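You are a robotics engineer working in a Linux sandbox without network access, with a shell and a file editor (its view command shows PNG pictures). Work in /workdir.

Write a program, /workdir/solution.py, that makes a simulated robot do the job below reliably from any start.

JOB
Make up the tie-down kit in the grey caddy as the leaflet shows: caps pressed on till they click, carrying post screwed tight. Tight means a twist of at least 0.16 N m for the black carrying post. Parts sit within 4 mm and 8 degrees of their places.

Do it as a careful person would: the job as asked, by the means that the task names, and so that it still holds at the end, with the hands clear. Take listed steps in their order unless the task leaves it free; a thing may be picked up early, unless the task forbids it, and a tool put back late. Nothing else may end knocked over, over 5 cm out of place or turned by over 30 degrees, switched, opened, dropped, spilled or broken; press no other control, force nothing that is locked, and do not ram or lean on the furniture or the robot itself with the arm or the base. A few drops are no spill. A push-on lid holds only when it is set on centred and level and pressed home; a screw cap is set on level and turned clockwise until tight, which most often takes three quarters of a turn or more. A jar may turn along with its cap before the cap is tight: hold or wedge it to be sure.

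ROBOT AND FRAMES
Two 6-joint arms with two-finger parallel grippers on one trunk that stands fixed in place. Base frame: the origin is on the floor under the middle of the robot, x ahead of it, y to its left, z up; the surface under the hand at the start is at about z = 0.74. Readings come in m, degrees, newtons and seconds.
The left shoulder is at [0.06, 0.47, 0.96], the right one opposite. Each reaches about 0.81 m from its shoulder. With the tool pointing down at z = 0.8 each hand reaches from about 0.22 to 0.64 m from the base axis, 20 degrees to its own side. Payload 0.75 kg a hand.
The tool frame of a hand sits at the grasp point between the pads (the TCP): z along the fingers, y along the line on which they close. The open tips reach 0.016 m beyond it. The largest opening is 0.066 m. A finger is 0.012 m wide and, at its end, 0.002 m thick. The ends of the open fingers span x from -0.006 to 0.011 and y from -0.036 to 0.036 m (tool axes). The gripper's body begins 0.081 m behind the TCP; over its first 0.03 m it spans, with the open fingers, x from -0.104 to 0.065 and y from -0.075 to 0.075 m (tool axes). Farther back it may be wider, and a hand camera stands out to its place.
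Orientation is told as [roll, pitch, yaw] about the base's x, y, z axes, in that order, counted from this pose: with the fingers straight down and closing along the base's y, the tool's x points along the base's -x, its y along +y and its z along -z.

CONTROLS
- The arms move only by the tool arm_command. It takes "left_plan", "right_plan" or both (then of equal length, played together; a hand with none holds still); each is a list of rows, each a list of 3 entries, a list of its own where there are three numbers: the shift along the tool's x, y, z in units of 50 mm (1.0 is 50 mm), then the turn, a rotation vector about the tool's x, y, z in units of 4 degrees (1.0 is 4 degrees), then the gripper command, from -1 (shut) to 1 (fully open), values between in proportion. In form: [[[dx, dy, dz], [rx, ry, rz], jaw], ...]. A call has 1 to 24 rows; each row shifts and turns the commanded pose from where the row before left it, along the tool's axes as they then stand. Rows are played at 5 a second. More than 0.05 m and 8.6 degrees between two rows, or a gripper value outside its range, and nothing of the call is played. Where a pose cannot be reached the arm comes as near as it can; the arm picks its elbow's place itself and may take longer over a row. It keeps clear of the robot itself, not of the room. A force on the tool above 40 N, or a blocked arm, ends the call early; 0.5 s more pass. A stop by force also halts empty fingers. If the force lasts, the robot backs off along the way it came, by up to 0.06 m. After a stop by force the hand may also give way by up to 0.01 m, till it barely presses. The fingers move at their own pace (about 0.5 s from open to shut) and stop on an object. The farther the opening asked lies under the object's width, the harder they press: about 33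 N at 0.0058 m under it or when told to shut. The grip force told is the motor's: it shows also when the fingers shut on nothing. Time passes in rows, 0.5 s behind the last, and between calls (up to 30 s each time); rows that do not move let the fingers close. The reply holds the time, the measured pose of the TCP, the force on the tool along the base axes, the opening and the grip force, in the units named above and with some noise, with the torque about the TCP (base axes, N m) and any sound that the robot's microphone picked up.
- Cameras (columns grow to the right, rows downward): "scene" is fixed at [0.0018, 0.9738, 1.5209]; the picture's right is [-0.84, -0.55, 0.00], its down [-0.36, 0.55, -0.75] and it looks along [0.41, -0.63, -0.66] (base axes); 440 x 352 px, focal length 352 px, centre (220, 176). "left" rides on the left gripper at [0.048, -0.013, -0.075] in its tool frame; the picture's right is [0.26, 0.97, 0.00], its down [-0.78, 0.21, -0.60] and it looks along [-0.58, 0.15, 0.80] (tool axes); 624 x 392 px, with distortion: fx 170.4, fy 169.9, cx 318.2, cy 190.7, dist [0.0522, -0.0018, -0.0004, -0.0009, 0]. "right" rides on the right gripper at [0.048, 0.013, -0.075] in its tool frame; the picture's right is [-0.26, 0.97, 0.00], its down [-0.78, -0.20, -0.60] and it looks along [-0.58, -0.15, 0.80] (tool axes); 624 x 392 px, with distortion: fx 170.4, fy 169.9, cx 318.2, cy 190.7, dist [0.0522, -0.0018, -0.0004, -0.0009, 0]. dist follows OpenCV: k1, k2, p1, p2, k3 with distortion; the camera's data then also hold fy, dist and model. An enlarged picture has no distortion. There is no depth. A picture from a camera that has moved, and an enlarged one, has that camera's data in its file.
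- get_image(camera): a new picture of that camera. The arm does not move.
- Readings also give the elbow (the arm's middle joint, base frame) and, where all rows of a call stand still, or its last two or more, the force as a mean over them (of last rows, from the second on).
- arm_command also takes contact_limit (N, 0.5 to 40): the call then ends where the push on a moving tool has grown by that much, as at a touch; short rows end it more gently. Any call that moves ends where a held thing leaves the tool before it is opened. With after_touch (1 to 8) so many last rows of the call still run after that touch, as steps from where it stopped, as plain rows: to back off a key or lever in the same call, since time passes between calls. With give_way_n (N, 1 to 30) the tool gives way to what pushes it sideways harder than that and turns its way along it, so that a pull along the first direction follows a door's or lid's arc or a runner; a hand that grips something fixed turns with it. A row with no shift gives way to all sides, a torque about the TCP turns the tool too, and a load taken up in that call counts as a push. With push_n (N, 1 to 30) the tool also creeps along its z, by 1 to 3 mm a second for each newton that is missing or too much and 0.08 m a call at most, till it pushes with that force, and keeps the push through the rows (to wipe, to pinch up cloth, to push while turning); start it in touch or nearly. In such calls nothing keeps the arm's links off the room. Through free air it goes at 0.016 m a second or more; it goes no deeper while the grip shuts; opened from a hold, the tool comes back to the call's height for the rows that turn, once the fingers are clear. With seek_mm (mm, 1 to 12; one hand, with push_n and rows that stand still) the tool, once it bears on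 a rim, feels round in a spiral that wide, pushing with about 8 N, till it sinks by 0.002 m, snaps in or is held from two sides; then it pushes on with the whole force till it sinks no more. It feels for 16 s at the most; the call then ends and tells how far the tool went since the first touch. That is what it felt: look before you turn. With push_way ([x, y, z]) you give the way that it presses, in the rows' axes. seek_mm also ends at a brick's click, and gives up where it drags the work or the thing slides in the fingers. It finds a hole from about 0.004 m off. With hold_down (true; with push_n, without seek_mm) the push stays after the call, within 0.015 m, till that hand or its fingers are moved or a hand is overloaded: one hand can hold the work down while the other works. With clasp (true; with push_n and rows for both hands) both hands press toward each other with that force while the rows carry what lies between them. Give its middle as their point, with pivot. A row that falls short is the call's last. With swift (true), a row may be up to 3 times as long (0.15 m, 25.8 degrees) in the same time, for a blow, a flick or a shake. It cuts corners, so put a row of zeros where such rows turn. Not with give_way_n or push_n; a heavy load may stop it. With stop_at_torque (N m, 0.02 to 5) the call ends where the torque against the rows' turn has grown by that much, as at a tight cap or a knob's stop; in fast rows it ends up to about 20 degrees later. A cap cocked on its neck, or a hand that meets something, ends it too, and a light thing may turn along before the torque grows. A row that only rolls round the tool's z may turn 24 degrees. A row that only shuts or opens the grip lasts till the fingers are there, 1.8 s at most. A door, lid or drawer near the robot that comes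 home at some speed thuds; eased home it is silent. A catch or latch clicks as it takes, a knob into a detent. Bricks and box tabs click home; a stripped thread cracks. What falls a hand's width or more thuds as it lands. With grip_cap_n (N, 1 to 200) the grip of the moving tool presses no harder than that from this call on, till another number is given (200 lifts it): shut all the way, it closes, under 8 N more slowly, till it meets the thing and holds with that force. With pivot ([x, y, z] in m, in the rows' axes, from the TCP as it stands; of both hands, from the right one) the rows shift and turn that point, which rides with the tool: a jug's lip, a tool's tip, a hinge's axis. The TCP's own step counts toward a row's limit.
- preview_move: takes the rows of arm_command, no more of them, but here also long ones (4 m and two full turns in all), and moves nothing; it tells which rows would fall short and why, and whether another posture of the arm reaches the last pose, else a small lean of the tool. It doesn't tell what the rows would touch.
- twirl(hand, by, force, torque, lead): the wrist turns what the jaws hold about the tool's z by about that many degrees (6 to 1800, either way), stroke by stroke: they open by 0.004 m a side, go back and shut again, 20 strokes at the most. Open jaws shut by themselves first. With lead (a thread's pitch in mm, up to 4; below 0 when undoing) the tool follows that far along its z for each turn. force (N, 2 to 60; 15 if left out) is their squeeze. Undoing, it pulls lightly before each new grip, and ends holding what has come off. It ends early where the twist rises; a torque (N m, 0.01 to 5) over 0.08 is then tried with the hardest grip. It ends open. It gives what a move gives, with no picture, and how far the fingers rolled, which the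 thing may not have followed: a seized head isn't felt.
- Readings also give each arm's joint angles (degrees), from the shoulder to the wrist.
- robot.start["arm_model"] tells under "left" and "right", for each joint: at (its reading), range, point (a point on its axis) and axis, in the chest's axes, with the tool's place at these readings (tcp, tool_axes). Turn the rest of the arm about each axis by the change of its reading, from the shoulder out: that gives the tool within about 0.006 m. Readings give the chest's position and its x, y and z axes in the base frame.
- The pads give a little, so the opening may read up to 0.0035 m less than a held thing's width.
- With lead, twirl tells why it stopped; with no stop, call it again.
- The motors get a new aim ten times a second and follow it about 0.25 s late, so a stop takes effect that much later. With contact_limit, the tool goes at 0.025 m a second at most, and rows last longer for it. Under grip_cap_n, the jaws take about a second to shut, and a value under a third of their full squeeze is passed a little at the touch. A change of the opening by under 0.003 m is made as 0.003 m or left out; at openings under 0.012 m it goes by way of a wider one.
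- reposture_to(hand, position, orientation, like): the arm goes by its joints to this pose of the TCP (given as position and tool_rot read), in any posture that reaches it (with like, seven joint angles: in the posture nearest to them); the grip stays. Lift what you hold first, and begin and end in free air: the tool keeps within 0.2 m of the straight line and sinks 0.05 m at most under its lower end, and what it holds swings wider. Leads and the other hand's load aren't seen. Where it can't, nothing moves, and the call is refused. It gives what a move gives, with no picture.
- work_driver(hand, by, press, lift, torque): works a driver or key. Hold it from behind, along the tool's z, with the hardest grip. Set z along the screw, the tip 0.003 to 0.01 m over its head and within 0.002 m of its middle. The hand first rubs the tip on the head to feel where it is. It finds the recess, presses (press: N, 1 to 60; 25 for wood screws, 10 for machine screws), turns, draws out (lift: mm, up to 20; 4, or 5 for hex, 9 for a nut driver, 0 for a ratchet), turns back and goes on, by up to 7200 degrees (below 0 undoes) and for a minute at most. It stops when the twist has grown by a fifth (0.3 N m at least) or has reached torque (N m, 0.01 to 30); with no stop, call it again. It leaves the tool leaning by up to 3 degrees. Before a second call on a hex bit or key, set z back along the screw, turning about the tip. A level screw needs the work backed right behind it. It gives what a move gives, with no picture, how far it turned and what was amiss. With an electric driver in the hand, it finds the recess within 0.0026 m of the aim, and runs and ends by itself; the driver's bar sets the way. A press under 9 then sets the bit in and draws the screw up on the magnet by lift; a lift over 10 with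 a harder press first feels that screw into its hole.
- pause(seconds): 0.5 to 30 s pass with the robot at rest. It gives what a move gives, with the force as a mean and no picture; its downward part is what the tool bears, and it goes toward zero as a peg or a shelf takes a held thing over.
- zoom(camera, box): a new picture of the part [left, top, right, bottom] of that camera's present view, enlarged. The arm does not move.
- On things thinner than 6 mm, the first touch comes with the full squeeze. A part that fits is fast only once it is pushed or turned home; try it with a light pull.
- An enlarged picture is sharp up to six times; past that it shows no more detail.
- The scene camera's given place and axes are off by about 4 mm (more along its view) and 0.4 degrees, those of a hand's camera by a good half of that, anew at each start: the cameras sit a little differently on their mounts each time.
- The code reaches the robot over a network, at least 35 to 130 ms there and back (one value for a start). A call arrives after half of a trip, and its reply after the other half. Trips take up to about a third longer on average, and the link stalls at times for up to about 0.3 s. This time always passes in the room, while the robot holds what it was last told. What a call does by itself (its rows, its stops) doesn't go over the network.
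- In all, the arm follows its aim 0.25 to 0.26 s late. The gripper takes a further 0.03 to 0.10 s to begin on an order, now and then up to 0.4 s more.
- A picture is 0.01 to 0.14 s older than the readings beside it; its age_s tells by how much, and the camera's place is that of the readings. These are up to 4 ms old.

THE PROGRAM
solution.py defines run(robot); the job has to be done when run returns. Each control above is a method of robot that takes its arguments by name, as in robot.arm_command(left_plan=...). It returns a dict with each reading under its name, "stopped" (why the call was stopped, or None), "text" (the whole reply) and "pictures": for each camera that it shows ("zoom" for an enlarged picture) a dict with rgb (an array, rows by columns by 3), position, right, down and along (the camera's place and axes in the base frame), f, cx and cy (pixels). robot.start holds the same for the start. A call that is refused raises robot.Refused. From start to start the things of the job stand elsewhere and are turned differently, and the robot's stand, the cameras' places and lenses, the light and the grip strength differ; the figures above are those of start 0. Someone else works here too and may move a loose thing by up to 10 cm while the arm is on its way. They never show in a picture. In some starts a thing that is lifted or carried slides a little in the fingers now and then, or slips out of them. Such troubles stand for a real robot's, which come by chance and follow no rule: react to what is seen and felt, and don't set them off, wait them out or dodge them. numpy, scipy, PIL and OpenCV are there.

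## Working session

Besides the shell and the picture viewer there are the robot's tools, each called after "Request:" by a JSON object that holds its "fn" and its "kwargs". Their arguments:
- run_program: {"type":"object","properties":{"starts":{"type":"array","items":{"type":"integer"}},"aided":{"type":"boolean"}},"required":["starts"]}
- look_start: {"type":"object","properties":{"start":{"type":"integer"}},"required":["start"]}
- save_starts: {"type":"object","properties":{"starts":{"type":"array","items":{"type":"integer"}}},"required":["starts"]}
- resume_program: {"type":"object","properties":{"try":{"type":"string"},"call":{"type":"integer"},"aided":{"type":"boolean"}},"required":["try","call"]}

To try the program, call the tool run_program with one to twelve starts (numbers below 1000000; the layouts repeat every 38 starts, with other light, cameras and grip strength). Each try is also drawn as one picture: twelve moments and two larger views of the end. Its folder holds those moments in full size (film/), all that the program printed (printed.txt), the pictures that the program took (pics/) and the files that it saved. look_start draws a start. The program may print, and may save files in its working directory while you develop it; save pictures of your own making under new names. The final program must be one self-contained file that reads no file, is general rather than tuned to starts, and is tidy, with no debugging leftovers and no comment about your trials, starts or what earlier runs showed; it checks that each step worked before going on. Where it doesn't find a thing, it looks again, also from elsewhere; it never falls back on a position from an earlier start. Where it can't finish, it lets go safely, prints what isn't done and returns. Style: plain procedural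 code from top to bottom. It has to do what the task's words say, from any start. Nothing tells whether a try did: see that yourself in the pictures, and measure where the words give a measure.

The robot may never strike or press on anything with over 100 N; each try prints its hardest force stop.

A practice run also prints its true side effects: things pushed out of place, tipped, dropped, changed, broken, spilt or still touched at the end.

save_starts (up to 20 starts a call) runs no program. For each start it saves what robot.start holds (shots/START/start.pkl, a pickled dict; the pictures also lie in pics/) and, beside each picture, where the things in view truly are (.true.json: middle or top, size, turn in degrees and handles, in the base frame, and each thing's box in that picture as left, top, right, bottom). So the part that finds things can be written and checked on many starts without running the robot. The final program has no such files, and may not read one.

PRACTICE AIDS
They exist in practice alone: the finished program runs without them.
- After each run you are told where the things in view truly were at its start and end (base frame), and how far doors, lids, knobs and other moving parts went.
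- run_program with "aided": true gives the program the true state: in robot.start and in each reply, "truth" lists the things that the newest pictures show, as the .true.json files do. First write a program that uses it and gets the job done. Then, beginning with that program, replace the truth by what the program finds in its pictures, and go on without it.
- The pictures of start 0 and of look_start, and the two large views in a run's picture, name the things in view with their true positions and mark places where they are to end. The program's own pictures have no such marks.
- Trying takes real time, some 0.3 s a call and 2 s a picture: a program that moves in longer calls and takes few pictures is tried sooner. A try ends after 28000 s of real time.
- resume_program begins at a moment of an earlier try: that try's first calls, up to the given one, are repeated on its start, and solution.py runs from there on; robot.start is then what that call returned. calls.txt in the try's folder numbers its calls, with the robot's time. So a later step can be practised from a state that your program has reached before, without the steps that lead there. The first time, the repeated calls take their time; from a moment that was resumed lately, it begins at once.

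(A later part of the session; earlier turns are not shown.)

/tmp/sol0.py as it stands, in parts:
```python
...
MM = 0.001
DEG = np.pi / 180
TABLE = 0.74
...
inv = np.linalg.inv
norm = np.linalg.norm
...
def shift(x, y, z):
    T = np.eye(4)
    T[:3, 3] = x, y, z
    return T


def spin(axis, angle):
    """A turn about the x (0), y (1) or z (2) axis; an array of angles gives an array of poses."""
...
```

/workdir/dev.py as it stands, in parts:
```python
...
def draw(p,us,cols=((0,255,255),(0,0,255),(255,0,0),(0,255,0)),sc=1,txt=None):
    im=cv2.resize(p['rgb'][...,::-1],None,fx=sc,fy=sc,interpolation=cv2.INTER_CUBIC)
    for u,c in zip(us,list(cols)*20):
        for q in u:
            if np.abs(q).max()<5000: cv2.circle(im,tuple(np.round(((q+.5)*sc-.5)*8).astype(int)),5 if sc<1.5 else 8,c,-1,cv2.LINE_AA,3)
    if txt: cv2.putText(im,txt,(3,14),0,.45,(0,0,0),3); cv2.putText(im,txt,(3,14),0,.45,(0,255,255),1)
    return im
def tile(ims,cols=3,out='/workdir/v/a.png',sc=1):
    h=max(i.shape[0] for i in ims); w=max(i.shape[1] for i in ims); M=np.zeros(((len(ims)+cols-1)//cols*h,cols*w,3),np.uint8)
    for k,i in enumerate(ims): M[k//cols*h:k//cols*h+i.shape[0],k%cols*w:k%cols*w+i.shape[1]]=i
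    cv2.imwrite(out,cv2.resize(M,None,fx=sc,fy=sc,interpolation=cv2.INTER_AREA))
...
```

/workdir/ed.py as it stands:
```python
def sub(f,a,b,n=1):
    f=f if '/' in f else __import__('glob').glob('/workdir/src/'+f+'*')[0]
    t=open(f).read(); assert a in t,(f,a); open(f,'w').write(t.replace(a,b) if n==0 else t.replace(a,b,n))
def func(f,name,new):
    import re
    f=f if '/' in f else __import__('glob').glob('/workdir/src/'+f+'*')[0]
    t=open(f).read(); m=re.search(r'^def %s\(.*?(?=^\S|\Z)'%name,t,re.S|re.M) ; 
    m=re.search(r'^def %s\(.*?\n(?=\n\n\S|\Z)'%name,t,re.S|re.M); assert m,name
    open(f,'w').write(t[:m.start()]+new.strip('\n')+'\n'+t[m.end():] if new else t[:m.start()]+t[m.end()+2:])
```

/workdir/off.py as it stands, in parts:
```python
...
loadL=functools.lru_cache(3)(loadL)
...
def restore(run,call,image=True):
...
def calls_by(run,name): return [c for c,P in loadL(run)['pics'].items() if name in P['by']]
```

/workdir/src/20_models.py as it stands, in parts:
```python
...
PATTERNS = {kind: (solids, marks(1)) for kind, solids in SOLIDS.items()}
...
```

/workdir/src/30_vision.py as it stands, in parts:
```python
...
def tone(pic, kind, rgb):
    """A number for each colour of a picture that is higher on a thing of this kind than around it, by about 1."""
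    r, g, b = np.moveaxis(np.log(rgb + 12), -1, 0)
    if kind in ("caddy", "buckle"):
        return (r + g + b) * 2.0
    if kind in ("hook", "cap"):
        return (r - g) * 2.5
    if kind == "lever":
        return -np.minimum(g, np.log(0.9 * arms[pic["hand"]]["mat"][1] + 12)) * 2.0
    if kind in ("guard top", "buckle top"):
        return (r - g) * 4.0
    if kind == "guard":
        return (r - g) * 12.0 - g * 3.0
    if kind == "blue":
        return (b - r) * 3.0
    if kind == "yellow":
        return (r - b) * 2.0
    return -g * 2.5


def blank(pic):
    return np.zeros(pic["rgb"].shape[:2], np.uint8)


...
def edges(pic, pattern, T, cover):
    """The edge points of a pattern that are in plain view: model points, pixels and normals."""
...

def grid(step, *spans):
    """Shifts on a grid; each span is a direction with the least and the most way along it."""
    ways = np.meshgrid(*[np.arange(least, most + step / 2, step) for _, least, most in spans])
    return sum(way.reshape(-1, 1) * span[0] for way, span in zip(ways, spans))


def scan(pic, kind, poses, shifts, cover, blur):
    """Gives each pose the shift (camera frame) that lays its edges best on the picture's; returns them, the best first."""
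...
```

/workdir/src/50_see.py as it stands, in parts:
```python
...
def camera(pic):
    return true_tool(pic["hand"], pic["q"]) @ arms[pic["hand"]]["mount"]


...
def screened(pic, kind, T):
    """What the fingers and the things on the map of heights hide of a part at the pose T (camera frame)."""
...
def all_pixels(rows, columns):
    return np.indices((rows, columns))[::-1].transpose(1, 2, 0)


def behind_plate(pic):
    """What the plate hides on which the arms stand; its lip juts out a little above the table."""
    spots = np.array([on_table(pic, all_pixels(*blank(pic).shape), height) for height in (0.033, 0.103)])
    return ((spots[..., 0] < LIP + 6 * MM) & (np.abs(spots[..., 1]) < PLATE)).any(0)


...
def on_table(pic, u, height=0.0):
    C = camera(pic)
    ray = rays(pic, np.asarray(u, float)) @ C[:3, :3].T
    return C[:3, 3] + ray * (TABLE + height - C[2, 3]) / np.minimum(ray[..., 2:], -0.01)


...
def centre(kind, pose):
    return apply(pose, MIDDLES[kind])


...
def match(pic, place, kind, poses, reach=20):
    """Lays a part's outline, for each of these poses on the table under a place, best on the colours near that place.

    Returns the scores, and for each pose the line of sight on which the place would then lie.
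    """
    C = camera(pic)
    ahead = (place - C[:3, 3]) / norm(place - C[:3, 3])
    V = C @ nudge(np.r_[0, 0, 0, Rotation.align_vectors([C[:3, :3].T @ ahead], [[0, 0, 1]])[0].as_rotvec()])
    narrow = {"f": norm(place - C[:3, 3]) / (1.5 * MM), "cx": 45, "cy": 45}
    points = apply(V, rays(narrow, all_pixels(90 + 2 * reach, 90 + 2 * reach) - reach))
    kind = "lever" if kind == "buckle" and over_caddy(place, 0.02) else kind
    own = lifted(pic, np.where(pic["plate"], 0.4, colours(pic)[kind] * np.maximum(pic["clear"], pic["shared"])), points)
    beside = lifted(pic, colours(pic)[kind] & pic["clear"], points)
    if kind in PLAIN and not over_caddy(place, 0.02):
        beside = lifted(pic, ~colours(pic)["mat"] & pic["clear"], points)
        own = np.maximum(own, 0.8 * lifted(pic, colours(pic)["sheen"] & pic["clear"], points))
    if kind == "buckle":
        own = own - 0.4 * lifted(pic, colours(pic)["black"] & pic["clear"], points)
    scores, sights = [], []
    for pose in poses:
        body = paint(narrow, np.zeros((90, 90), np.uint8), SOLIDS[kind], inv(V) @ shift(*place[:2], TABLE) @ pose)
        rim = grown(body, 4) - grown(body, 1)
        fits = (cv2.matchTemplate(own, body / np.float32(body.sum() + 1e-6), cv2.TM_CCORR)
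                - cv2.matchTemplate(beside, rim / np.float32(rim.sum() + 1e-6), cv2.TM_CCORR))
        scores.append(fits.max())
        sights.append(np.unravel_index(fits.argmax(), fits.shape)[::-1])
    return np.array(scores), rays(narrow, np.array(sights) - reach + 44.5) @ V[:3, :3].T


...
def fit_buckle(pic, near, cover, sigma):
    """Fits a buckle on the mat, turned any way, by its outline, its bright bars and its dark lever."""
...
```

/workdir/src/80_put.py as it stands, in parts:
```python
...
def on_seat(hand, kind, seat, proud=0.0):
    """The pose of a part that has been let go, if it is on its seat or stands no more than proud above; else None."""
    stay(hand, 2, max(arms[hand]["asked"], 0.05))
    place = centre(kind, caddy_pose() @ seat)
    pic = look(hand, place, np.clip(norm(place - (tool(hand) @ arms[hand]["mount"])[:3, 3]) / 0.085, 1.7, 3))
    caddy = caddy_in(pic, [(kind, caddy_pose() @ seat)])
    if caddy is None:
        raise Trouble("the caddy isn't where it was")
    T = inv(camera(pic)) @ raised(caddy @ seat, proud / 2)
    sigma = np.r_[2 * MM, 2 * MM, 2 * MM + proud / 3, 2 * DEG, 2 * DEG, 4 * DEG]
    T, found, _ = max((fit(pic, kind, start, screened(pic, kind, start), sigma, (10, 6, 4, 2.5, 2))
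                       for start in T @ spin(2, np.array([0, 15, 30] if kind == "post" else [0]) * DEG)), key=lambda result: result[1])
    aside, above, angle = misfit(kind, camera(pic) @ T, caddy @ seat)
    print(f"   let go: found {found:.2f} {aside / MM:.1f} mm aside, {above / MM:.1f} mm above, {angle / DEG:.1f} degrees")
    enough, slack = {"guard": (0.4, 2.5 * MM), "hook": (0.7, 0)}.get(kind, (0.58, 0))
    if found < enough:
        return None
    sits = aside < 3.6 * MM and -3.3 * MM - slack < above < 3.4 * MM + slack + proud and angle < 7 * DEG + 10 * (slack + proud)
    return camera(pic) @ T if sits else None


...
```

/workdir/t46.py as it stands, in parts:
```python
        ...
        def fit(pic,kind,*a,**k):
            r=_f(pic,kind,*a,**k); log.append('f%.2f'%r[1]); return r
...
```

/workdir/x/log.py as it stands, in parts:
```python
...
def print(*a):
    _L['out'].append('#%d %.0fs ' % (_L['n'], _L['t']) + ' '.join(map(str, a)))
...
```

```bash
cd /workdir && cat t46.py && cat off.py && cat x/log.py && cat tr.py && cat vf.py
```

```text
# inspect statistics for a kind: t46.py kind PREFIX..
exec(open('off.py').read())
import glob,os
np.set_printoptions(precision=0,suppress=True,linewidth=200)
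_r=recognise; _f=fit; kind_=sys.argv[1]; out=[]
for pre in sys.argv[2:]:
  for d in sorted(glob.glob('runs/'+pre+'*')):
    run=os.path.basename(d)
    if not os.path.exists(d+'/L.pkl'): continue
    for c in calls_by(run,'inspect'):
        P=loadL(run)['pics'][c]
        if not P['part'] or P['part']['kind']!=kind_ or P['part']['stray']: continue
        p=restore(run,c); part=p['P']['part']; log=[]
        look=lambda *a:p
        def recognise(*a,**k): r=_r(*a,**k); log.append('%s%.2f'%(r[1][0],r[0])); return r
        def fit(pic,kind,*a,**k):
            r=_f(pic,kind,*a,**k); log.append('f%.2f'%r[1]); return r
        r=inspect(p['hand'],part)
        e=''
        if kind_=='guard' and r is not None:
            tr=[t for t in truths(p) if t[0]=='guard' and norm(t[1]-centre('guard',r))<.03]
            if tr: e=' e%.0f/%.0f'%(norm((tr[0][1]-centre('guard',r))[:2])/MM, wrap(np.arctan2(r[1,0],r[0,0])-(tr[0][2]+180)*DEG)/DEG)
        out.append('%s:%d %s%s%s'%(run[9:],c,' '.join(log),' NONE' if r is None else '',e))
print(' | '.join(out))
exec(open('/workdir/vl.py').read().split("if __name__")[0])
import copy,functools,time
loadL=functools.lru_cache(3)(loadL)
NAME={'hook':'hook','blue strap':'blue','yellow':'yellow','cap':'cap','guard':'guard','buckle':'buckle','post':'post','caddy':'caddy'}
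def restore(run,call,image=True):
    L=loadL(run); call=min(L['pics'],key=lambda c:abs(c-call)); P=copy.deepcopy(L['pics'][call]); h=P['hand']
    if 'given mount' not in arms['left']: setup(0)
    cell.update(state=P['state'],covariance=P['cov'].astype(float),bare=L['bare'].copy(),table=L['table'],heard='',misses=[],fallen=set()); cell['was bare']=L['bare'].copy(); cell['bin']=L['bin'] if 'bin' in L else L['table']*0
    for k,hh in enumerate(HANDS):
        last=[p for p in L['pics'].values() if p['hand']==hh][-1]
        arms[hh].update(errors=cell['state'][15*k:15*k+15],mat=last['mat'],mount=last['mount'],load=None,q=last['q'])
    arms[h].update(q=P['q'],gap=P['gap'],load=P['load']); loose[:]=P['loose']; seated[:]=P['seated']
    if not image: return P
    p=picof(run,L,call); p.update(hand=h,q=P['q'],gap=P['gap'],load=P['load'],P=P,call=call)
    return p
def truths(p):
    return [([v for k,v in NAME.items() if k in t['name']][0],np.array(t['centre']),t['yaw'],t['tilt']) for t in (p.get('truth') or []) if any(k in t['name'] for k in NAME)]
def calls_by(run,name): return [c for c,P in loadL(run)['pics'].items() if name in P['by']]

# ======================== development harness
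import pickle, traceback, builtins, time as _time
np.set_printoptions(precision=1, suppress=True, linewidth=200)
_L = dict(calls=[], fits=[], lag=[], n=0, npic=0, t=0, truth=[], out=[])
def print(*a):
    _L['out'].append('#%d %.0fs ' % (_L['n'], _L['t']) + ' '.join(map(str, a)))
class _Rec:
    def __init__(s, r): s.r = r; s.start = r.start; s.Refused = r.Refused
    def __getattr__(s, name):
        def f(**k):
            r = getattr(s.r, name)(**k); _L['n'] += 1; _L['t'] = r.get('t', _L['t'])
            if name != 'zoom': _L['last'] = r
            if 'truth' in r: _L['truth'] = r['truth']
            for p in r['pictures'].values(): p['call'] = _L['n']; p['truth'] = r.get('truth')
            _L['calls'].append((name, k, dict(r, pictures={c: {a: b for a, b in p.items() if a != 'rgb'} for c, p in r['pictures'].items()})))
            extra = [x for x in r if not x.startswith(('left', 'right', 'chest')) and x not in ('t', 'text', 'stopped', 'pictures', 'truth')]
            extra = [x for x in extra if x != 'stops so far']
            if name not in ('zoom', 'preview_move') and (extra or r['stopped']): 'force on the tool changed' in str(r['stopped']) and not r.get('heard') or print('   !', name, {x[:60]: str(r[x])[:150] for x in extra if x != 'stops so far'} or '', r['stopped'] if not extra else '')
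            return r
        return f
_fit = fit
def fit(pic, kind, T, cover, sigma, *a, **k):
    res = _fit(pic, kind, T, cover, sigma, *a, **k)
    shape = k.get('pattern') or PATTERNS[kind]
    _L['fits'].append(dict(call=pic.get('call'), kind=kind, T0=T, T=res[0], found=float(res[1]), info=res[2], hand=pic['hand'], q=pic['q'], gap=pic['gap'], C=camera(pic),
                           mount=arms[pic['hand']]['mount'], u=edges(pic, shape, res[0], cover)[1].astype(np.float32), truth=pic.get('truth'), by=traceback.extract_stack(limit=2)[0].name, sigma=sigma, args=a, cover=cv2.imencode('.png', cover)[1]))
    return res
_follow = follow
def follow(hand, path, *a, **k):
    q0 = arms[hand]['q']; r = _follow(hand, path, *a, **k)
    _L['lag'].append(dict(h=hand, call=_L['n'], q0=q0, before=path[-2] if len(path) > 1 else q0, goal=path[-1], q=arms[hand]['q'], aim=arms[hand]['aim'], F=_L['last'][hand + '_force'], opt=k, load=bool(arms[hand]['load']), by=traceback.extract_stack(limit=3)[0].name))
    return r
_plan = plan
def plan(part, seat, *a):
    r = _plan(part, seat, *a)
    if traceback.extract_stack(limit=2)[0].name == 'take' and r[2]:
        G = part['pose'] @ r[2]['pose']
        print('  plan', part['kind'], centre(part['kind'], part['pose']) / MM, 'STRAY' * bool(part['stray']), 'cost %.1f' % r[0], r[1], 'w%d' % round(r[2]['width'] / MM), 'tilt %.0f' % (np.arccos(-G[2, 2] * .9999) / DEG), 'stop', None if r[3] is None else r[3][:2, 3] / MM)
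    return r
_survey = survey
def survey():
    r = _survey()
    print('survey', cell['state'][30:] / [MM, MM, DEG], ' '.join('%s(%.0f,%.0f|%.2f)' % (p['kind'], *centre(p['kind'], p['pose'])[:2] / MM, p['score']) for p in sorted(loose, key=lambda p: p['kind'])))
    cv2.imwrite('map%d.png' % _L['n'], (cell['bare'] * 120 + cell['table'] * 100).astype(np.uint8))
    for h in HANDS: print('  ', h, arms[h]['errors'] / np.r_[MM, MM, MM, [DEG] * 6, spread(1, 1)], (arms[h]['mount'] - arms[h]['given mount'])[:3, 3] / MM)
    return r
_ta = tumbled_at
def tumbled_at(pics, place, kind, before):
    s, P = _ta(pics, place, kind, before); c = centre(kind, P)
    tr = [(t['centre'], t['yaw'], t['tilt']) for p in pics[:1] for t in p.get('truth') or [] if kind in t['name'] and norm(np.array(t['centre']) - c) < .04]
    print('  stray?', kind, '%.2f' % s, c / MM, 'lean %.0f' % (np.arccos(P[2, 2] * .9999) / DEG), 'in' if over_caddy(c) else 'out', tr[:1])
    return s, P
_lal = look_at_load
def look_at_load(hand, *a):
    h0 = arms[hand]['load']['held']; n = len(_L['fits']); pic = _lal(hand, *a); P = shift(*PINCH)
    d = offset(P, arms[hand]['load']['held'] @ inv(h0) @ P) / spread(1, 1); f = [round(x['found'], 2) for x in _L['fits'][n:]]
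    _L.setdefault('held', []).append((_L['n'], arms[hand]['load']['kind'], d, f))
    if norm(d[:3]) > 2.5 or norm(d[3:]) > 4 or max(f) < .5: print('   held moved', d, f)
    return pic
import copy
_look = look
def look(hand, point=None, zoom=1.0):
    pic = _look(hand, point, zoom); a = arms[hand]
    _L.setdefault('pics', {})[_L['n']] = copy.deepcopy(dict(hand=hand, q=pic['q'], gap=pic['gap'], load=pic['load'], mount=a['mount'], mat=a.get('mat'), state=cell['state'], cov=cell['covariance'].astype(np.float32), point=point, zoom=zoom,
        seated=seated, loose=loose, last=cell.get('last seen'), by=[f.name for f in traceback.extract_stack(limit=4)[:3]], part=_L.get('part')))
    return pic
_inspect = inspect
def inspect(hand, part):
    _L['part'] = copy.deepcopy(part); r = _inspect(hand, part); _L['part'] = None; return r
_run = run
def run(robot):
    t0 = _time.time(); robot = _Rec(robot)
    try: globals().get('trial', _run)(robot)
    except Exception: print(traceback.format_exc())
    _L.update(final=_L['truth'], nseated=len(seated), caddy=caddy_pose(), bare=cell.get('bare'), table=cell.get('table'), bin=cell.get('bin'))
    open('out.txt', 'w').write('\n'.join(_L['out']))
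    pickle.dump(_L, open('L.pkl', 'wb'))
    builtins.print('seated', len(seated), 'real s', round(_time.time() - t0), (_L['out'] or [''])[-1][-60:].replace('\n', ' '))
# tr.py RUN...: only the troubles
import sys,re,subprocess
for run in sys.argv[1:]:
    items=subprocess.run(['python3','lg.py',run,'-q'],capture_output=True,text=True).stdout.strip().split(' | ')
    out=[]
    for s in items:
        m=re.match(r'\d+ (\w+): (\S+)a (\S+)z (\S+)d',s)
        if m and float(m[2])<2.5 and float(m[3])<(8 if m[1]=='post' else 4) and float(m[4])<4 or re.match(r"\d+ ! \{'heard': 'snap'\}|\d+ survey|.*torque grew",s): continue
        m=re.match(r'\d+ ok\? (\S+) (\S+)a (\S+)z (\S+)d',s)
        if m and float(m[1])>.55 and float(m[2])<2.6 and abs(float(m[3]))<3 and float(m[4])<5: continue
        out.append(s[:90])
    print(run,' | '.join(out),'\n')
# verify end states from the tool's printed truth (runs/*/L.pkl 'final' or a pasted line): vf.py PREFIX..
exec(open('off.py').read())
import glob,re,collections
np.set_printoptions(precision=1,suppress=True,linewidth=200)
def check(things):
    cad=[t for t in things if 'caddy' in t[0]][0]; out=[]
    parts=[([v for k,v in NAME.items() if k in t[0]][0],np.array(t[1]),t[2]) for t in things if 'caddy' not in t[0] and any(k in t[0] for k in NAME)]
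    best=None
    for dy in np.arange(-.5,.51,.1):
        C=flat(*cad[1][:2],TABLE,(cad[2]+dy)*DEG); r=[]
        for kind,c,yaw in parts:
            x=apply(inv(C),c); s=min([s for k,s in SEATS if k==kind],key=lambda s:norm(centre(kind,s)-x))
            a=0 if kind in ROUND+('post',) else wrap((yaw-cad[2]-dy+180*(kind=='guard'))*DEG-np.arctan2(s[1,0],s[0,0]))/DEG
            r.append((kind,s[:3,:3].T@(x-centre(kind,s))/MM,a))
        v=sum(min(norm(d[:2]),5)**2 for _,d,_ in r)
        if best is None or v<best[0]: best=v,r
    return best[1]
if __name__=='__main__':
  S=collections.defaultdict(list)
  for pre in sys.argv[1:]:
    for d in sorted(glob.glob('runs/'+pre+'*')):
        L=loadL(os.path.basename(d)); T=[(t['name'],t['centre'],t['yaw']) for t in L['final']]
        if L['nseated']<18 or not any('caddy' in t[0] for t in T): continue
        r=check(T)
        for k,dd,a in r: S[k].append(np.r_[dd,a])
        print(d[5:],len(r),'worst %.1f mm %.0f deg'%(max(norm(dd) for _,dd,_ in r),max(abs(a) for *_,a in r)),end=' | ')
  print()
  for k,v in S.items(): v=np.array(v); print(k,len(v),'median',np.median(v,0),'mean',np.clip(v,-5,5).mean(0),'5%',np.percentile(v,5,0),'95%',np.percentile(v,95,0))
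```

```bash
cd /workdir && (ulimit -v 3000000; timeout 550 python3 t46.py post 028 2>&1 | tail -5 | cut -c1-3500)
```

```text
104:792 p0.70 f0.73 f0.55 f0.56 | 104:813 p0.90 f0.84 f0.86 f0.85 | 106:745 p0.89 f0.85 f0.58 f0.54 | 106:768 p0.93 f0.99 f1.00 f1.00 | 107:1068 p0.62 f0.70 f0.72 f0.69 | 107:1089 p0.87 f0.78 f0.67 f0.72 | 107:1110 p0.94 f0.99 f1.00 f0.98 | 108:741 p0.63 f0.58 f0.56 f0.56 | 108:829 p0.62 f0.50 f0.55 f0.51 | 108:849 p0.64 f0.53 f0.53 f0.52 NONE | 108:935 p0.80 p0.78 f0.87 f0.78 f0.79 | 108:942 p0.61 f0.59 f0.61 f0.56 | 108:1215 p0.79 p0.77 f0.86 f0.77 f0.77 | 108:1222 p0.65 f0.58 f0.62 f0.58 | 108:1247 p0.95 f0.95 f0.95 f0.95 | 109:849 p0.94 f0.93 f0.75 f0.82 | 109:870 p0.77 f0.77 f0.80 f0.68 | 109:893 p0.91 f0.99 f0.92 f0.99 | 97:826 p0.78 f0.80 f0.63 f0.60 | 97:845 p0.95 f1.00 f1.00 f0.98
```

```bash
cd /workdir && (ulimit -v 3000000; timeout 570 python3 t46.py buckle 028 2>&1 | tr '|' '\n' | sed -E 's/ f[0-9.]+//g' | awk '{n++; if ($0 ~ /NONE/) print} END {print n}')
```

```text
 103:185 b0.03 NONE 
 103:364 b0.42 g0.62 NONE 
 103:452 b0.50 b0.50 NONE 
 105:162 b0.00 NONE 
88
```

```bash
cd /workdir && python3 tr.py 028_start108 | cut -c1-3000; cat cr.py; R=170 python3 cr.py 028_start108:741 028_start108:829 028_start108:849 028_start108:935 028_start108:942 028_start108:1222
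```

```text
028_start108 298 hook isn't where it was | 313 stray? hook 0.83 [266 -61 743] lean 1 out [([265, -0.061 744], 119, 0)] | 404 hook: 7.9a 6.7z 11d | 407 hook can't be brought to its seat as it is held | 579 ok? 0.96 0.2a 3.5z 0.5d | 614 ok? 0.92 0.1a 3.1z 0.2d | 710 ok? 0.89 0.6a -3.0z 0.5d | 741 post isn't where it was | 829 post isn't where it was | 849 post isn't where it was | 931 stray? post 0.59 [395 8.9 758] lean 90 out [] | 931 stray? post 0.53 [394 4.4 758] lean 90 out [] | 942 post isn't where it was | 1024 stray? post 0.54 [403 14 780] lean 60 out [] | 1024 stray? post 0.54 [396 5.9 758] lean 90 out [] | 1034 grip missed the post | 1049 stray? post 0.77 [397 8.5 758] lean 90 out [] | 1117 stray? post 0.47 [397 9.1 758] lean 90 out [] | 1117 stray? post 0.52 [403 16 780] lean 60 out [] | 1128 grip missed the post | 1143 stray? post 0.76 [398 6.7 758] lean 90 out [] | 1211 stray? post 0.58 [396 8.3 758] lean 90 out [] | 1332 The kit is made up. 

# cr.py run:call ... : crops round the point looked at
exec(open('off.py').read())
ims=[]; R=int(os.environ.get('R',120))
for a in sys.argv[1:]:
    run,c=a.split(':'); p=restore(run,int(c)); P=p['P']; us=[]
    X=P['point'] if P['point'] is not None else P['last'][:3,3]
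    u=np.clip(pixels(p,apply(inv(camera(p)),np.array(X))).astype(int),[R,R],[624-R,388-R])
    for k in dict.fromkeys(f['kind'] for f in loadL(run)['fits'] if f['call']==p['call']):
        us.append(max([f for f in loadL(run)['fits'] if f['call']==p['call'] and f['kind']==k],key=lambda f:f['found'])['u'][::2])
    if P['part'] and not us: us=[edges(p,(SOLIDS[P['part']['kind']],marks(1)),inv(camera(p))@P['part']['pose'],blank(p))[1][::2]]
    im=draw(p,[] if os.environ.get('RAW') else us)[u[1]-R:u[1]+R,u[0]-R:u[0]+R].copy(); cv2.putText(im,f"{run[9:]}:{p['call']} {P['by'][-1][:8]}",(3,14),0,.45,(0,255,255),1); ims.append(im)
tile(ims,1500//(2*R))
```

View /workdir/v/a.png

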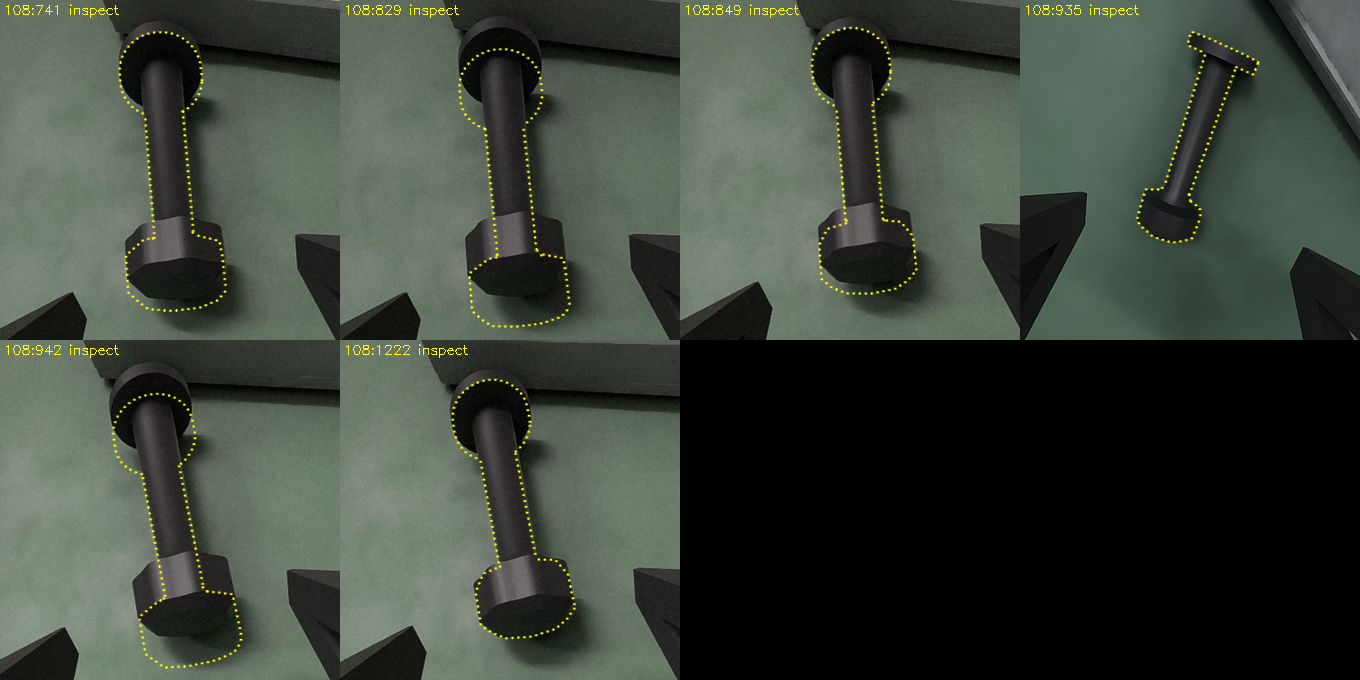

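```bash
cd /workdir && cat t67.py; python3 t67.py 028_start108:829
```

```text
# colour classes: t67.py run:call ...
exec(open('off.py').read())
ims=[]
for a in sys.argv[1:]:
    run,c=a.split(':'); p=restore(run,int(c)); restore(run,max(int(c),min(k for k,P in loadL(run)['pics'].items() if 'inspect' in P['by'])),False)
    t0=time.time(); C=colours(p); t1=time.time(); set_aside_known(p); print('%.2f %.2f'%(t1-t0,time.time()-t1),end=' ')
    im=np.clip(255*(p['smooth']/255)**.7,0,255)[...,::-1].astype(np.uint8).copy(); m=np.zeros_like(im); m[C['mat']]=0,90,0; m[C['buckle']]=200,200,200; m[C['guard']]=0,0,200; m[~p['clear']]//=3
    cv2.putText(im,a[9:],(3,14),0,.5,(0,255,255),1); ims+=[im,m]
tile(ims,2 if len(ims)<=6 else 4,sc=1 if len(ims)<=6 else .62)
0.07 0.02 
```

View /workdir/v/a.png

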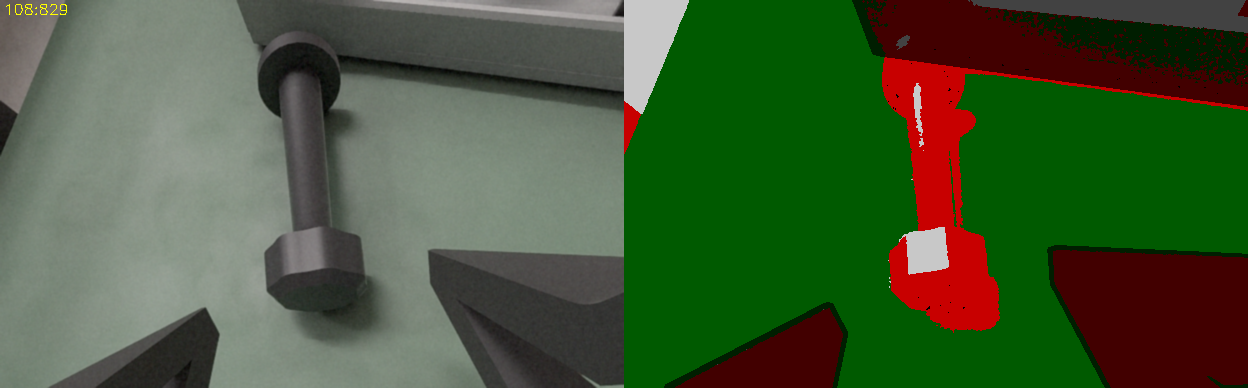

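```bash
cd /workdir && cp -r src src_bak7 && cat > e1.py <<'EOF'
from ed import *
sub('50','''    if kind == "buckle":
        T, found = fit_buckle(pic, view @ pose, cover, sigma)
    else:
        fits = [fit(pic, kind, view @ start, cover, sigma, (10, 7, 4, 2.5, 2), inv(start) @ shift(*centre(kind, start)))
                for start in pose @ spin(2, np.array([0, 15, 30] if kind == "post" else [0]) * DEG)]
        T, found, _ = max(fits, key=lambda result: result[1])
''','''    if kind == "buckle":
        T, found = fit_buckle(pic, view @ pose, cover, sigma)
    else:
        middle, starts = shift(*centre(kind, pose)), [view @ pose]
        if kind == "post":
            poses = view @ middle @ spin(2, np.arange(-9, 10, 3) * DEG) @ inv(middle) @ pose
            starts += scan(pic, kind, poses, grid(1.5 * MM, *[(view[:3, axis], -0.024, 0.024) for axis in (0, 1)]), cover, 2.5)[:1]
        T, found, _ = best_fit(fit(pic, kind, start @ turn, cover, sigma, (10, 7, 4, 2.5, 2), inv(pose @ turn) @ middle)
                               for start in starts for turn in facets(kind))
''')
sub('50','''def inspect(hand, part):''','''def facets(kind):
    """The turns about its axis that change a part's outline, though they don't matter."""
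    return spin(2, np.array([0, 15, 30] if kind == "post" else [0]) * DEG)


def inspect(hand, part):''')
sub('30','''def grid(step, *spans):''','''def best_fit(fits):
    return max(fits, key=lambda result: result[1])


def grid(step, *spans):''')
sub('80','''    T, found, _ = max((fit(pic, kind, start, screened(pic, kind, start), sigma, (10, 6, 4, 2.5, 2))
                       for start in T @ spin(2, np.array([0, 15, 30] if kind == "post" else [0]) * DEG)), key=lambda result: result[1])
''','''    T, found, _ = best_fit(fit(pic, kind, start, screened(pic, kind, start), sigma, (10, 6, 4, 2.5, 2)) for start in T @ facets(kind))
''')
EOF
PYTHONPATH=. python3 e1.py && (ulimit -v 3000000; timeout 550 python3 t46.py post 028 026 2>&1 | tail -5 | cut -c1-4500)
```

```text
104:792 p0.70 f0.73 f0.55 f0.56 f0.74 f0.55 f0.55 | 104:813 p0.90 f0.84 f0.86 f0.85 f0.85 f0.86 f0.85 | 106:745 p0.89 f0.85 f0.58 f0.54 f0.87 f0.59 f0.55 | 106:768 p0.93 f0.99 f1.00 f1.00 f1.00 f1.00 f0.94 | 107:1068 p0.62 f0.70 f0.72 f0.69 f0.69 f0.72 f0.69 | 107:1089 p0.87 f0.78 f0.67 f0.72 f0.78 f0.67 f0.72 | 107:1110 p0.94 f0.99 f1.00 f0.98 f1.00 f0.99 f0.57 | 108:741 p0.63 f0.58 f0.56 f0.56 f0.56 f0.56 f0.56 | 108:829 p0.62 f0.50 f0.55 f0.51 f0.57 f0.56 f0.57 | 108:849 p0.64 f0.53 f0.53 f0.52 f0.56 f0.58 f0.57 | 108:935 p0.80 p0.78 f0.87 f0.78 f0.79 f0.87 f0.78 f0.78 | 108:942 p0.61 f0.59 f0.61 f0.56 f0.59 f0.61 f0.54 | 108:1215 p0.79 p0.77 f0.86 f0.77 f0.77 f0.86 f0.76 f0.77 | 108:1222 p0.65 f0.58 f0.62 f0.58 f0.58 f0.63 f0.59 | 108:1247 p0.95 f0.95 f0.95 f0.95 f0.95 f0.95 f0.61 | 109:849 p0.94 f0.93 f0.75 f0.82 f0.93 f0.75 f0.82 | 109:870 p0.77 f0.77 f0.80 f0.68 f0.77 f0.80 f0.66 | 109:893 p0.91 f0.99 f0.92 f0.99 f0.99 f0.96 f0.95 | 97:826 p0.78 f0.80 f0.63 f0.60 f0.81 f0.63 f0.59 | 97:845 p0.95 f1.00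 f1.00 f0.98 f0.99 f0.98 f0.60 | 101:857 p0.88 f0.89 f0.82 f0.91 f0.89 f0.82 f0.91 | 101:878 p0.79 f0.74 f0.75 f0.68 f0.76 f0.75 f0.68 | 101:906 p0.77 f0.68 f0.76 f0.90 f0.70 f0.77 f0.89 | 101:929 p0.94 f0.91 f0.88 f0.90 f0.92 f0.85 f0.91 | 113:700 p0.89 f0.94 f0.71 f0.80 f0.94 f0.70 f0.80 | 113:721 p0.90 f0.77 f0.72 f0.77 f0.77 f0.72 f0.78 | 113:743 p0.95 f1.00 f0.64 f1.00 f0.99 f0.96 f0.98 | 45:829 p0.60 f0.81 f0.60 f0.66 f0.82 f0.60 f0.67 | 45:852 p0.74 f0.73 f0.63 f0.62 f0.73 f0.62 f0.62 | 45:873 p0.86 f0.96 f0.99 f0.98 f0.97 f0.97 f0.99 | 52:792 p0.79 f0.85 f0.71 f0.72 f0.85 f0.71 f0.73 | 52:814 p0.92 f0.96 f1.00 f0.99 f1.00 f1.00 f0.46 | 64:698 p0.83 f0.86 f0.74 f0.81 f0.85 f0.76 f0.82 | 64:720 p0.73 f0.60 f0.44 f0.67 f0.59 f0.41 f0.66 | 64:742 p0.93 f1.00 f1.00 f0.52 f1.00 f1.00 f0.90 | 77:737 p0.84 f0.89 f0.82 f0.71 f0.90 f0.81 f0.70 | 77:760 p0.92 f0.98 f0.98 f1.00 f0.99 f0.98 f0.91 | 88:833 p0.78 f0.84 f0.76 f0.70 f0.84 f0.77 f0.68 | 88:855 p0.95 f1.00 f0.92 f1.00 f0.99 f0.63 f1.00 | 90:685 p0.72 f0.79 f0.69 f0.68 f0.79 f0.68 f0.68 | 90:707 p0.96 f0.87 f0.99 f1.00 f0.99 f1.00 f0.52 | 91:685 p0.64 f0.43 f0.51 f0.44 f0.44 f0.49 f0.43 NONE | 91:716 p0.67 f0.55 f0.55 f0.49 f0.56 f0.55 f0.48 | 91:737 p0.74 p0.91 f0.98 f0.99 f1.00 f0.98 f0.99 f1.00 | 97:797 p0.40 p0.40 f0.00 f0.00 f0.00 f0.00 f0.00 f0.00 NONE | 97:821 p0.42 p0.42 f0.00 f0.00 f0.00 f1.00 f0.83 f0.83 | 97:840 p0.40 p0.40 f0.00 f0.00 f0.00 f0.00 f0.00 f0.00 NONE | 97:859 p0.45 f1.00 f1.00 f1.00 f0.96 f0.96 f0.92 | 97:878 p0.43 f1.00 f0.80 f0.80 f0.85 f0.86 f0.80 | 97:904 p0.40 p0.40 f0.00 f0.00 f0.00 f0.00 f0.00 f0.00 NONE | 97:931 p0.40 p0.40 f0.00 f0.00 f0.00 f0.00 f0.00 f0.00 NONE | 97:958 p0.40 p0.40 f0.00 f0.00 f0.00 f0.00 f0.00 f0.00 NONE | 97:985 p0.40 p0.40 f0.00 f0.00 f0.00 f0.00 f0.00 f0.00 NONE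 | 97:1074 p0.88 p0.85 f0.80 f0.86 f0.85 f0.79 f0.86 f0.84 | 97:1081 p0.40 p0.40 f0.00 f0.00 f0.00 f0.00 f0.00 f0.00 NONE | 97:1179 p0.87 p0.85 f0.82 f0.85 f0.88 f0.82 f0.85 f0.88 | 97:1186 p0.40 p0.40 f0.00 f0.00 f0.00 f0.00 f0.00 f0.00 NONE | 97:1283 p0.85 p0.84 f0.83 f0.87 f0.90 f0.83 f0.87 f0.88 | 97:1290 p0.40 p0.40 f0.00 f0.00 f0.00 f0.00 f0.00 f0.00 NONE
```

```bash
cd /workdir && python3 tr.py 026_start97 | cut -c1-900;  python3 t67.py 026_start97:797 026_start97:859 026_start91:685
```

```text
026_start97 485 blue isn't where it was | 594 ok? 0.92 0.6a 3.5z 0.1d | 640 ok? 0.93 0.5a 3.3z 0.2d | 735 guard: 3.5a 7.9z 21d | 753 guard isn't where it was | 788 guard: 0.9a 4.2z 1.7d | 803 grip missed the post | 817 stray? post 0.74 [329 -87 758] lean 90 out [] | 819 ! reposture_to {'stopped (left hand)': "the arm was blocked (hand on the robot's body) | 821 post isn't where it was | 836 stray? post 0.75 [330 -86 758] lean 90 out [] | 838 ! reposture_to {'stopped (left hand)': "the arm was blocked (hand on the robot's body) | 840 post isn't where it was | 855 stray? post 0.76 [330 -86 758] lean 90 out [] | 857 ! reposture_to {'stopped (left hand)': "the arm was blocked (hand on the robot's body) | 859 post isn't where it was | 874 stray? post 0.76 [330 -88 758] lean 90 out [] | 876 ! reposture_to {'stopped (left hand)': "the arm was blocked (hand on the robot's body) | 886 grip missed

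0.06 0.02 0.03 0.02 0.05 0.02 
```

View /workdir/v/a.png

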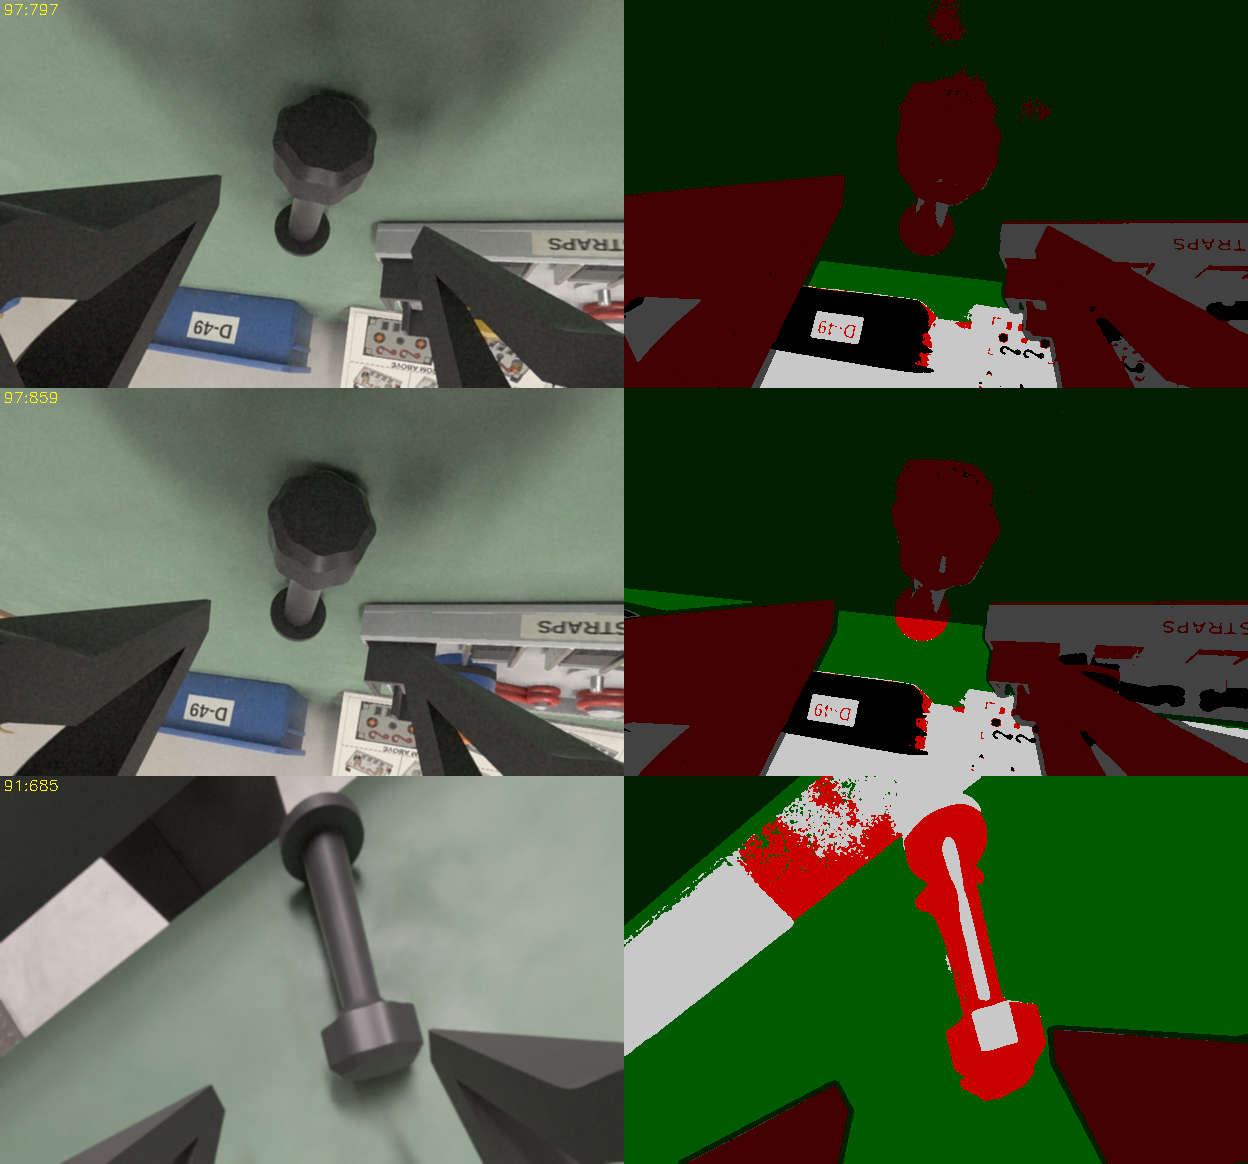

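```bash
cd /workdir && cat > e1.py <<'EOF'
from ed import *
sub('50','''    spots = np.array([on_table(pic, all_pixels(*blank(pic).shape), height) for height in (0.033, 0.103)])
''','''    heights = np.minimum([0.033, 0.103], camera(pic)[2, 3] - TABLE)
    spots = np.array([on_table(pic, all_pixels(*blank(pic).shape), height) for height in heights])
''')
sub('30','''    return -g * 2.5
''','''    return (r - g) * 6.0 - g * 2.5
''')
EOF
PYTHONPATH=. python3 e1.py && (ulimit -v 3000000; timeout 550 python3 t46.py post 028 026 2>&1 | tail -5 | tr '|' '\n' | python3 -c "
import sys,re
for l in sys.stdin:
    w=l.split(); f=[float(x[1:]) for x in w if x[0]=='f']; p=[x for x in w if x[0]=='p']
    print(w[0],p[-1],max(f or [0]),'NONE'*('NONE' in w),end='| ')
")
```

```text
104:792 p0.70 0.8 | 104:813 p0.90 0.88 | 106:745 p0.89 0.94 | 106:768 p0.93 1.0 | 107:1068 p0.62 0.77 | 107:1089 p0.87 0.78 | 107:1110 p0.94 1.0 | 108:741 p0.63 0.6 | 108:829 p0.62 0.59 | 108:849 p0.64 0.59 | 108:935 p0.78 0.93 | 108:942 p0.61 0.63 | 108:1215 p0.77 0.93 | 108:1222 p0.65 0.63 | 108:1247 p0.95 0.98 | 109:849 p0.94 0.94 | 109:870 p0.77 0.82 | 109:893 p0.91 0.99 | 97:826 p0.78 0.87 | 97:845 p0.95 1.0 | 101:857 p0.88 0.92 | 101:878 p0.79 0.76 | 101:906 p0.77 0.91 | 101:929 p0.94 0.97 | 113:700 p0.89 0.95 | 113:721 p0.90 0.82 | 113:743 p0.95 1.0 | 45:829 p0.60 0.82 | 45:852 p0.74 0.76 | 45:873 p0.86 0.99 | 52:792 p0.79 0.86 | 52:814 p0.92 1.0 | 64:698 p0.83 0.88 | 64:720 p0.73 0.67 | 64:742 p0.93 1.0 | 77:737 p0.84 0.9 | 77:760 p0.92 1.0 | 88:833 p0.78 0.86 | 88:855 p0.95 1.0 | 90:685 p0.72 0.85 | 90:707 p0.96 1.0 | 91:685 p0.64 0.7 | 91:716 p0.67 0.57 | 91:737 p0.91 1.0 | 97:797 p0.40 0.0 NONE| 97:821 p0.42 1.0 | 97:840 p0.40 0.0 NONE| 97:859 p0.45 1.0 | 97:878 p0.43 1.0 | 97:904 p0.40 0.0 NONE|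 97:931 p0.40 0.0 NONE| 97:958 p0.40 0.0 NONE| 97:985 p0.40 0.0 NONE| 97:1074 p0.85 0.88 | 97:1081 p0.40 0.0 NONE| 97:1179 p0.85 0.9 | 97:1186 p0.40 0.0 NONE| 97:1283 p0.84 0.9 | 97:1290 p0.40 0.0 NONE| 
```

```bash
cd /workdir && cat > e1.py <<'EOF'
from ed import *
sub('50','''camera(pic)[2, 3] - TABLE)
    spots''','''camera(pic)[2, 3] - TABLE - 0.03)
    spots''')
EOF
PYTHONPATH=. python3 e1.py; cat > t70.py <<'EOF'
# re-run inspect and draw the best fit: t70.py run:call ...
exec(open('off.py').read())
ims=[]; _f=fit; R=170
for a in sys.argv[1:]:
    run,c=a.split(':'); p=restore(run,int(c)); part=p['P']['part']; look=lambda *a:p; F=[]
    def fit(pic,kind,T,cover,*a,**k):
        r=_f(pic,kind,T,cover,*a,**k); F.append((r[1],edges(pic,PATTERNS[kind],r[0],cover)[1])); return r
    r=inspect(p['hand'],part); f,us=max(F,key=lambda x:x[0])
    u=np.clip(us.mean(0).astype(int),[R,R],[624-R,388-R])
    im=draw(p,[us[::2]])[u[1]-R:u[1]+R,u[0]-R:u[0]+R].copy(); cv2.putText(im,f"{a[9:]} {f:.2f} {r is not None}",(3,14),0,.45,(0,255,255),1); ims.append(im)
tile(ims,4)
EOF
python3 t70.py 028_start108:741 028_start108:829 028_start108:849 028_start108:942 026_start91:685 026_start91:716 026_start64:720 026_start97:797
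```

```text
(no output)
```

View /workdir/v/a.png

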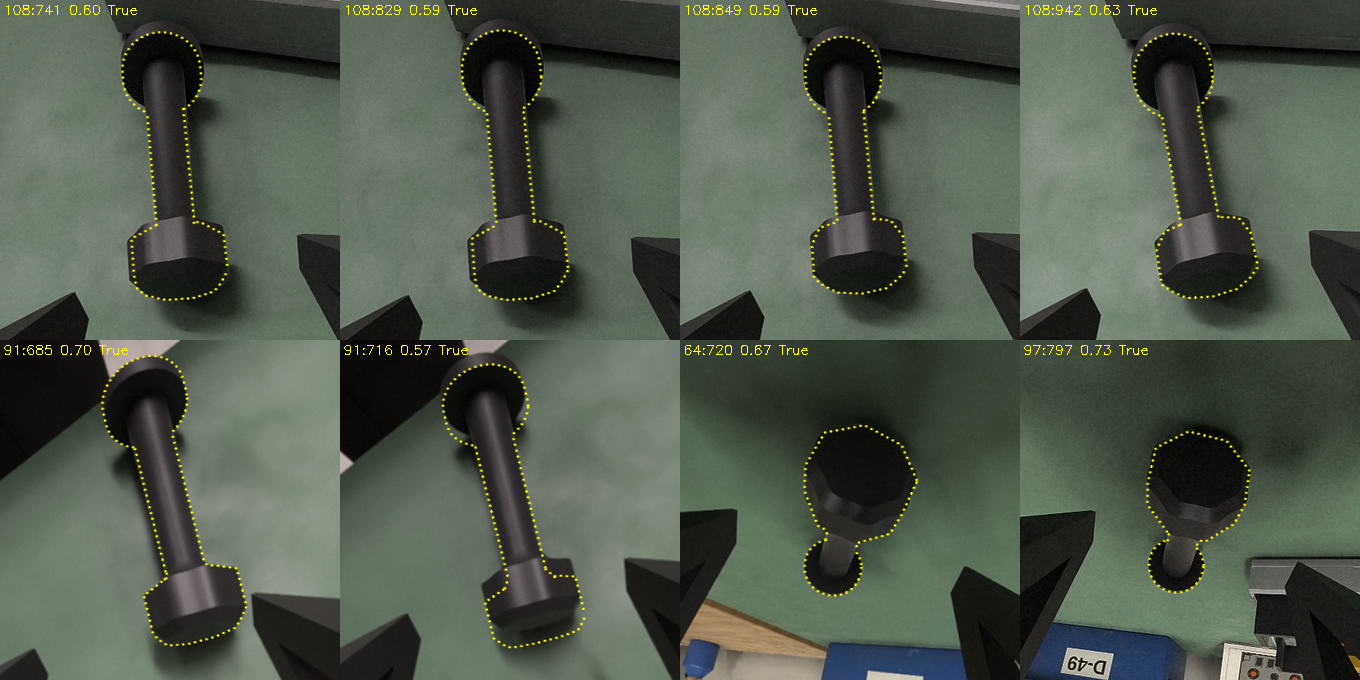

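```bash
cd /workdir && cat > t71.py <<'EOF'
# redo logged fits of a kind with today's code: t71.py kind by PREFIX..
exec(open('off.py').read())
import glob
kind_,by=sys.argv[1:3]; out=[]
for pre in sys.argv[3:]:
  for d in sorted(glob.glob('runs/'+pre+'*')):
    run=os.path.basename(d)
    if not os.path.exists(d+'/L.pkl'): continue
    L=loadL(run)
    for c in calls_by(run,by):
        F=[f for f in L['fits'] if f['call']==c and f['kind']==kind_]
        if not F: continue
        f=max(F,key=lambda f:f['found']); p=restore(run,c)
        T,found,_=fit(p,kind_,f['T0'],cv2.imdecode(f['cover'],0),f['sigma'],*f['args'])
        out.append('%.2f>%.2f/%.1f'%(f['found'],found,norm((T-f['T'])[:3,3])/MM))
print(' '.join(out))
EOF
(ulimit -v 3000000; timeout 280 python3 t71.py post on_seat 028 026; timeout 280 python3 t71.py post look_at_load 028 026 )
```

```text
0.82>0.81/0.0 0.90>0.92/0.1 0.86>0.84/0.0 0.77>0.77/0.0 0.84>0.77/0.1 0.83>0.80/0.0 0.80>0.79/0.0 0.88>0.84/0.0 0.81>0.81/0.0 0.82>0.80/0.0 0.81>0.83/0.0 0.86>0.84/0.0 0.92>0.90/0.0 0.84>0.83/0.0 0.83>0.87/0.0
0.88>0.88/0.0 0.77>0.70/0.8 0.77>0.73/0.0 0.50>0.59/0.9 0.93>0.90/0.0 0.89>0.86/0.0 0.74>0.75/0.0 0.72>0.73/0.1 0.85>0.82/0.0 0.85>0.79/0.1 0.84>0.84/0.0 0.77>0.78/0.0 0.87>0.81/0.0 0.92>0.93/0.0 0.80>0.80/0.0 0.86>0.83/0.0 0.90>0.89/0.0 0.87>0.88/0.0 0.89>0.84/0.0 0.86>0.86/0.0 0.80>0.80/0.1 0.71>0.69/0.0 0.84>0.79/0.1 0.83>0.79/0.0 0.75>0.75/0.1 0.68>0.69/0.0 0.82>0.81/0.0 0.80>0.74/0.1 0.92>0.91/0.1 0.78>0.78/0.0 0.85>0.87/0.0 0.81>0.84/0.0 0.61>0.62/0.0 0.88>0.80/0.1 0.86>0.85/0.0 0.90>0.91/0.0 0.73>0.77/0.1 0.95>0.95/0.0 0.85>0.84/0.0 0.86>0.88/0.0 0.80>0.76/0.0 0.86>0.80/0.0 0.82>0.82/0.0 0.85>0.80/0.0 0.81>0.78/0.0 0.60>0.61/0.0 0.89>0.80/0.1 0.84>0.82/0.0 0.87>0.85/0.3 0.90>0.90/0.0 0.91>0.91/0.0 0.90>0.88/0.0
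```

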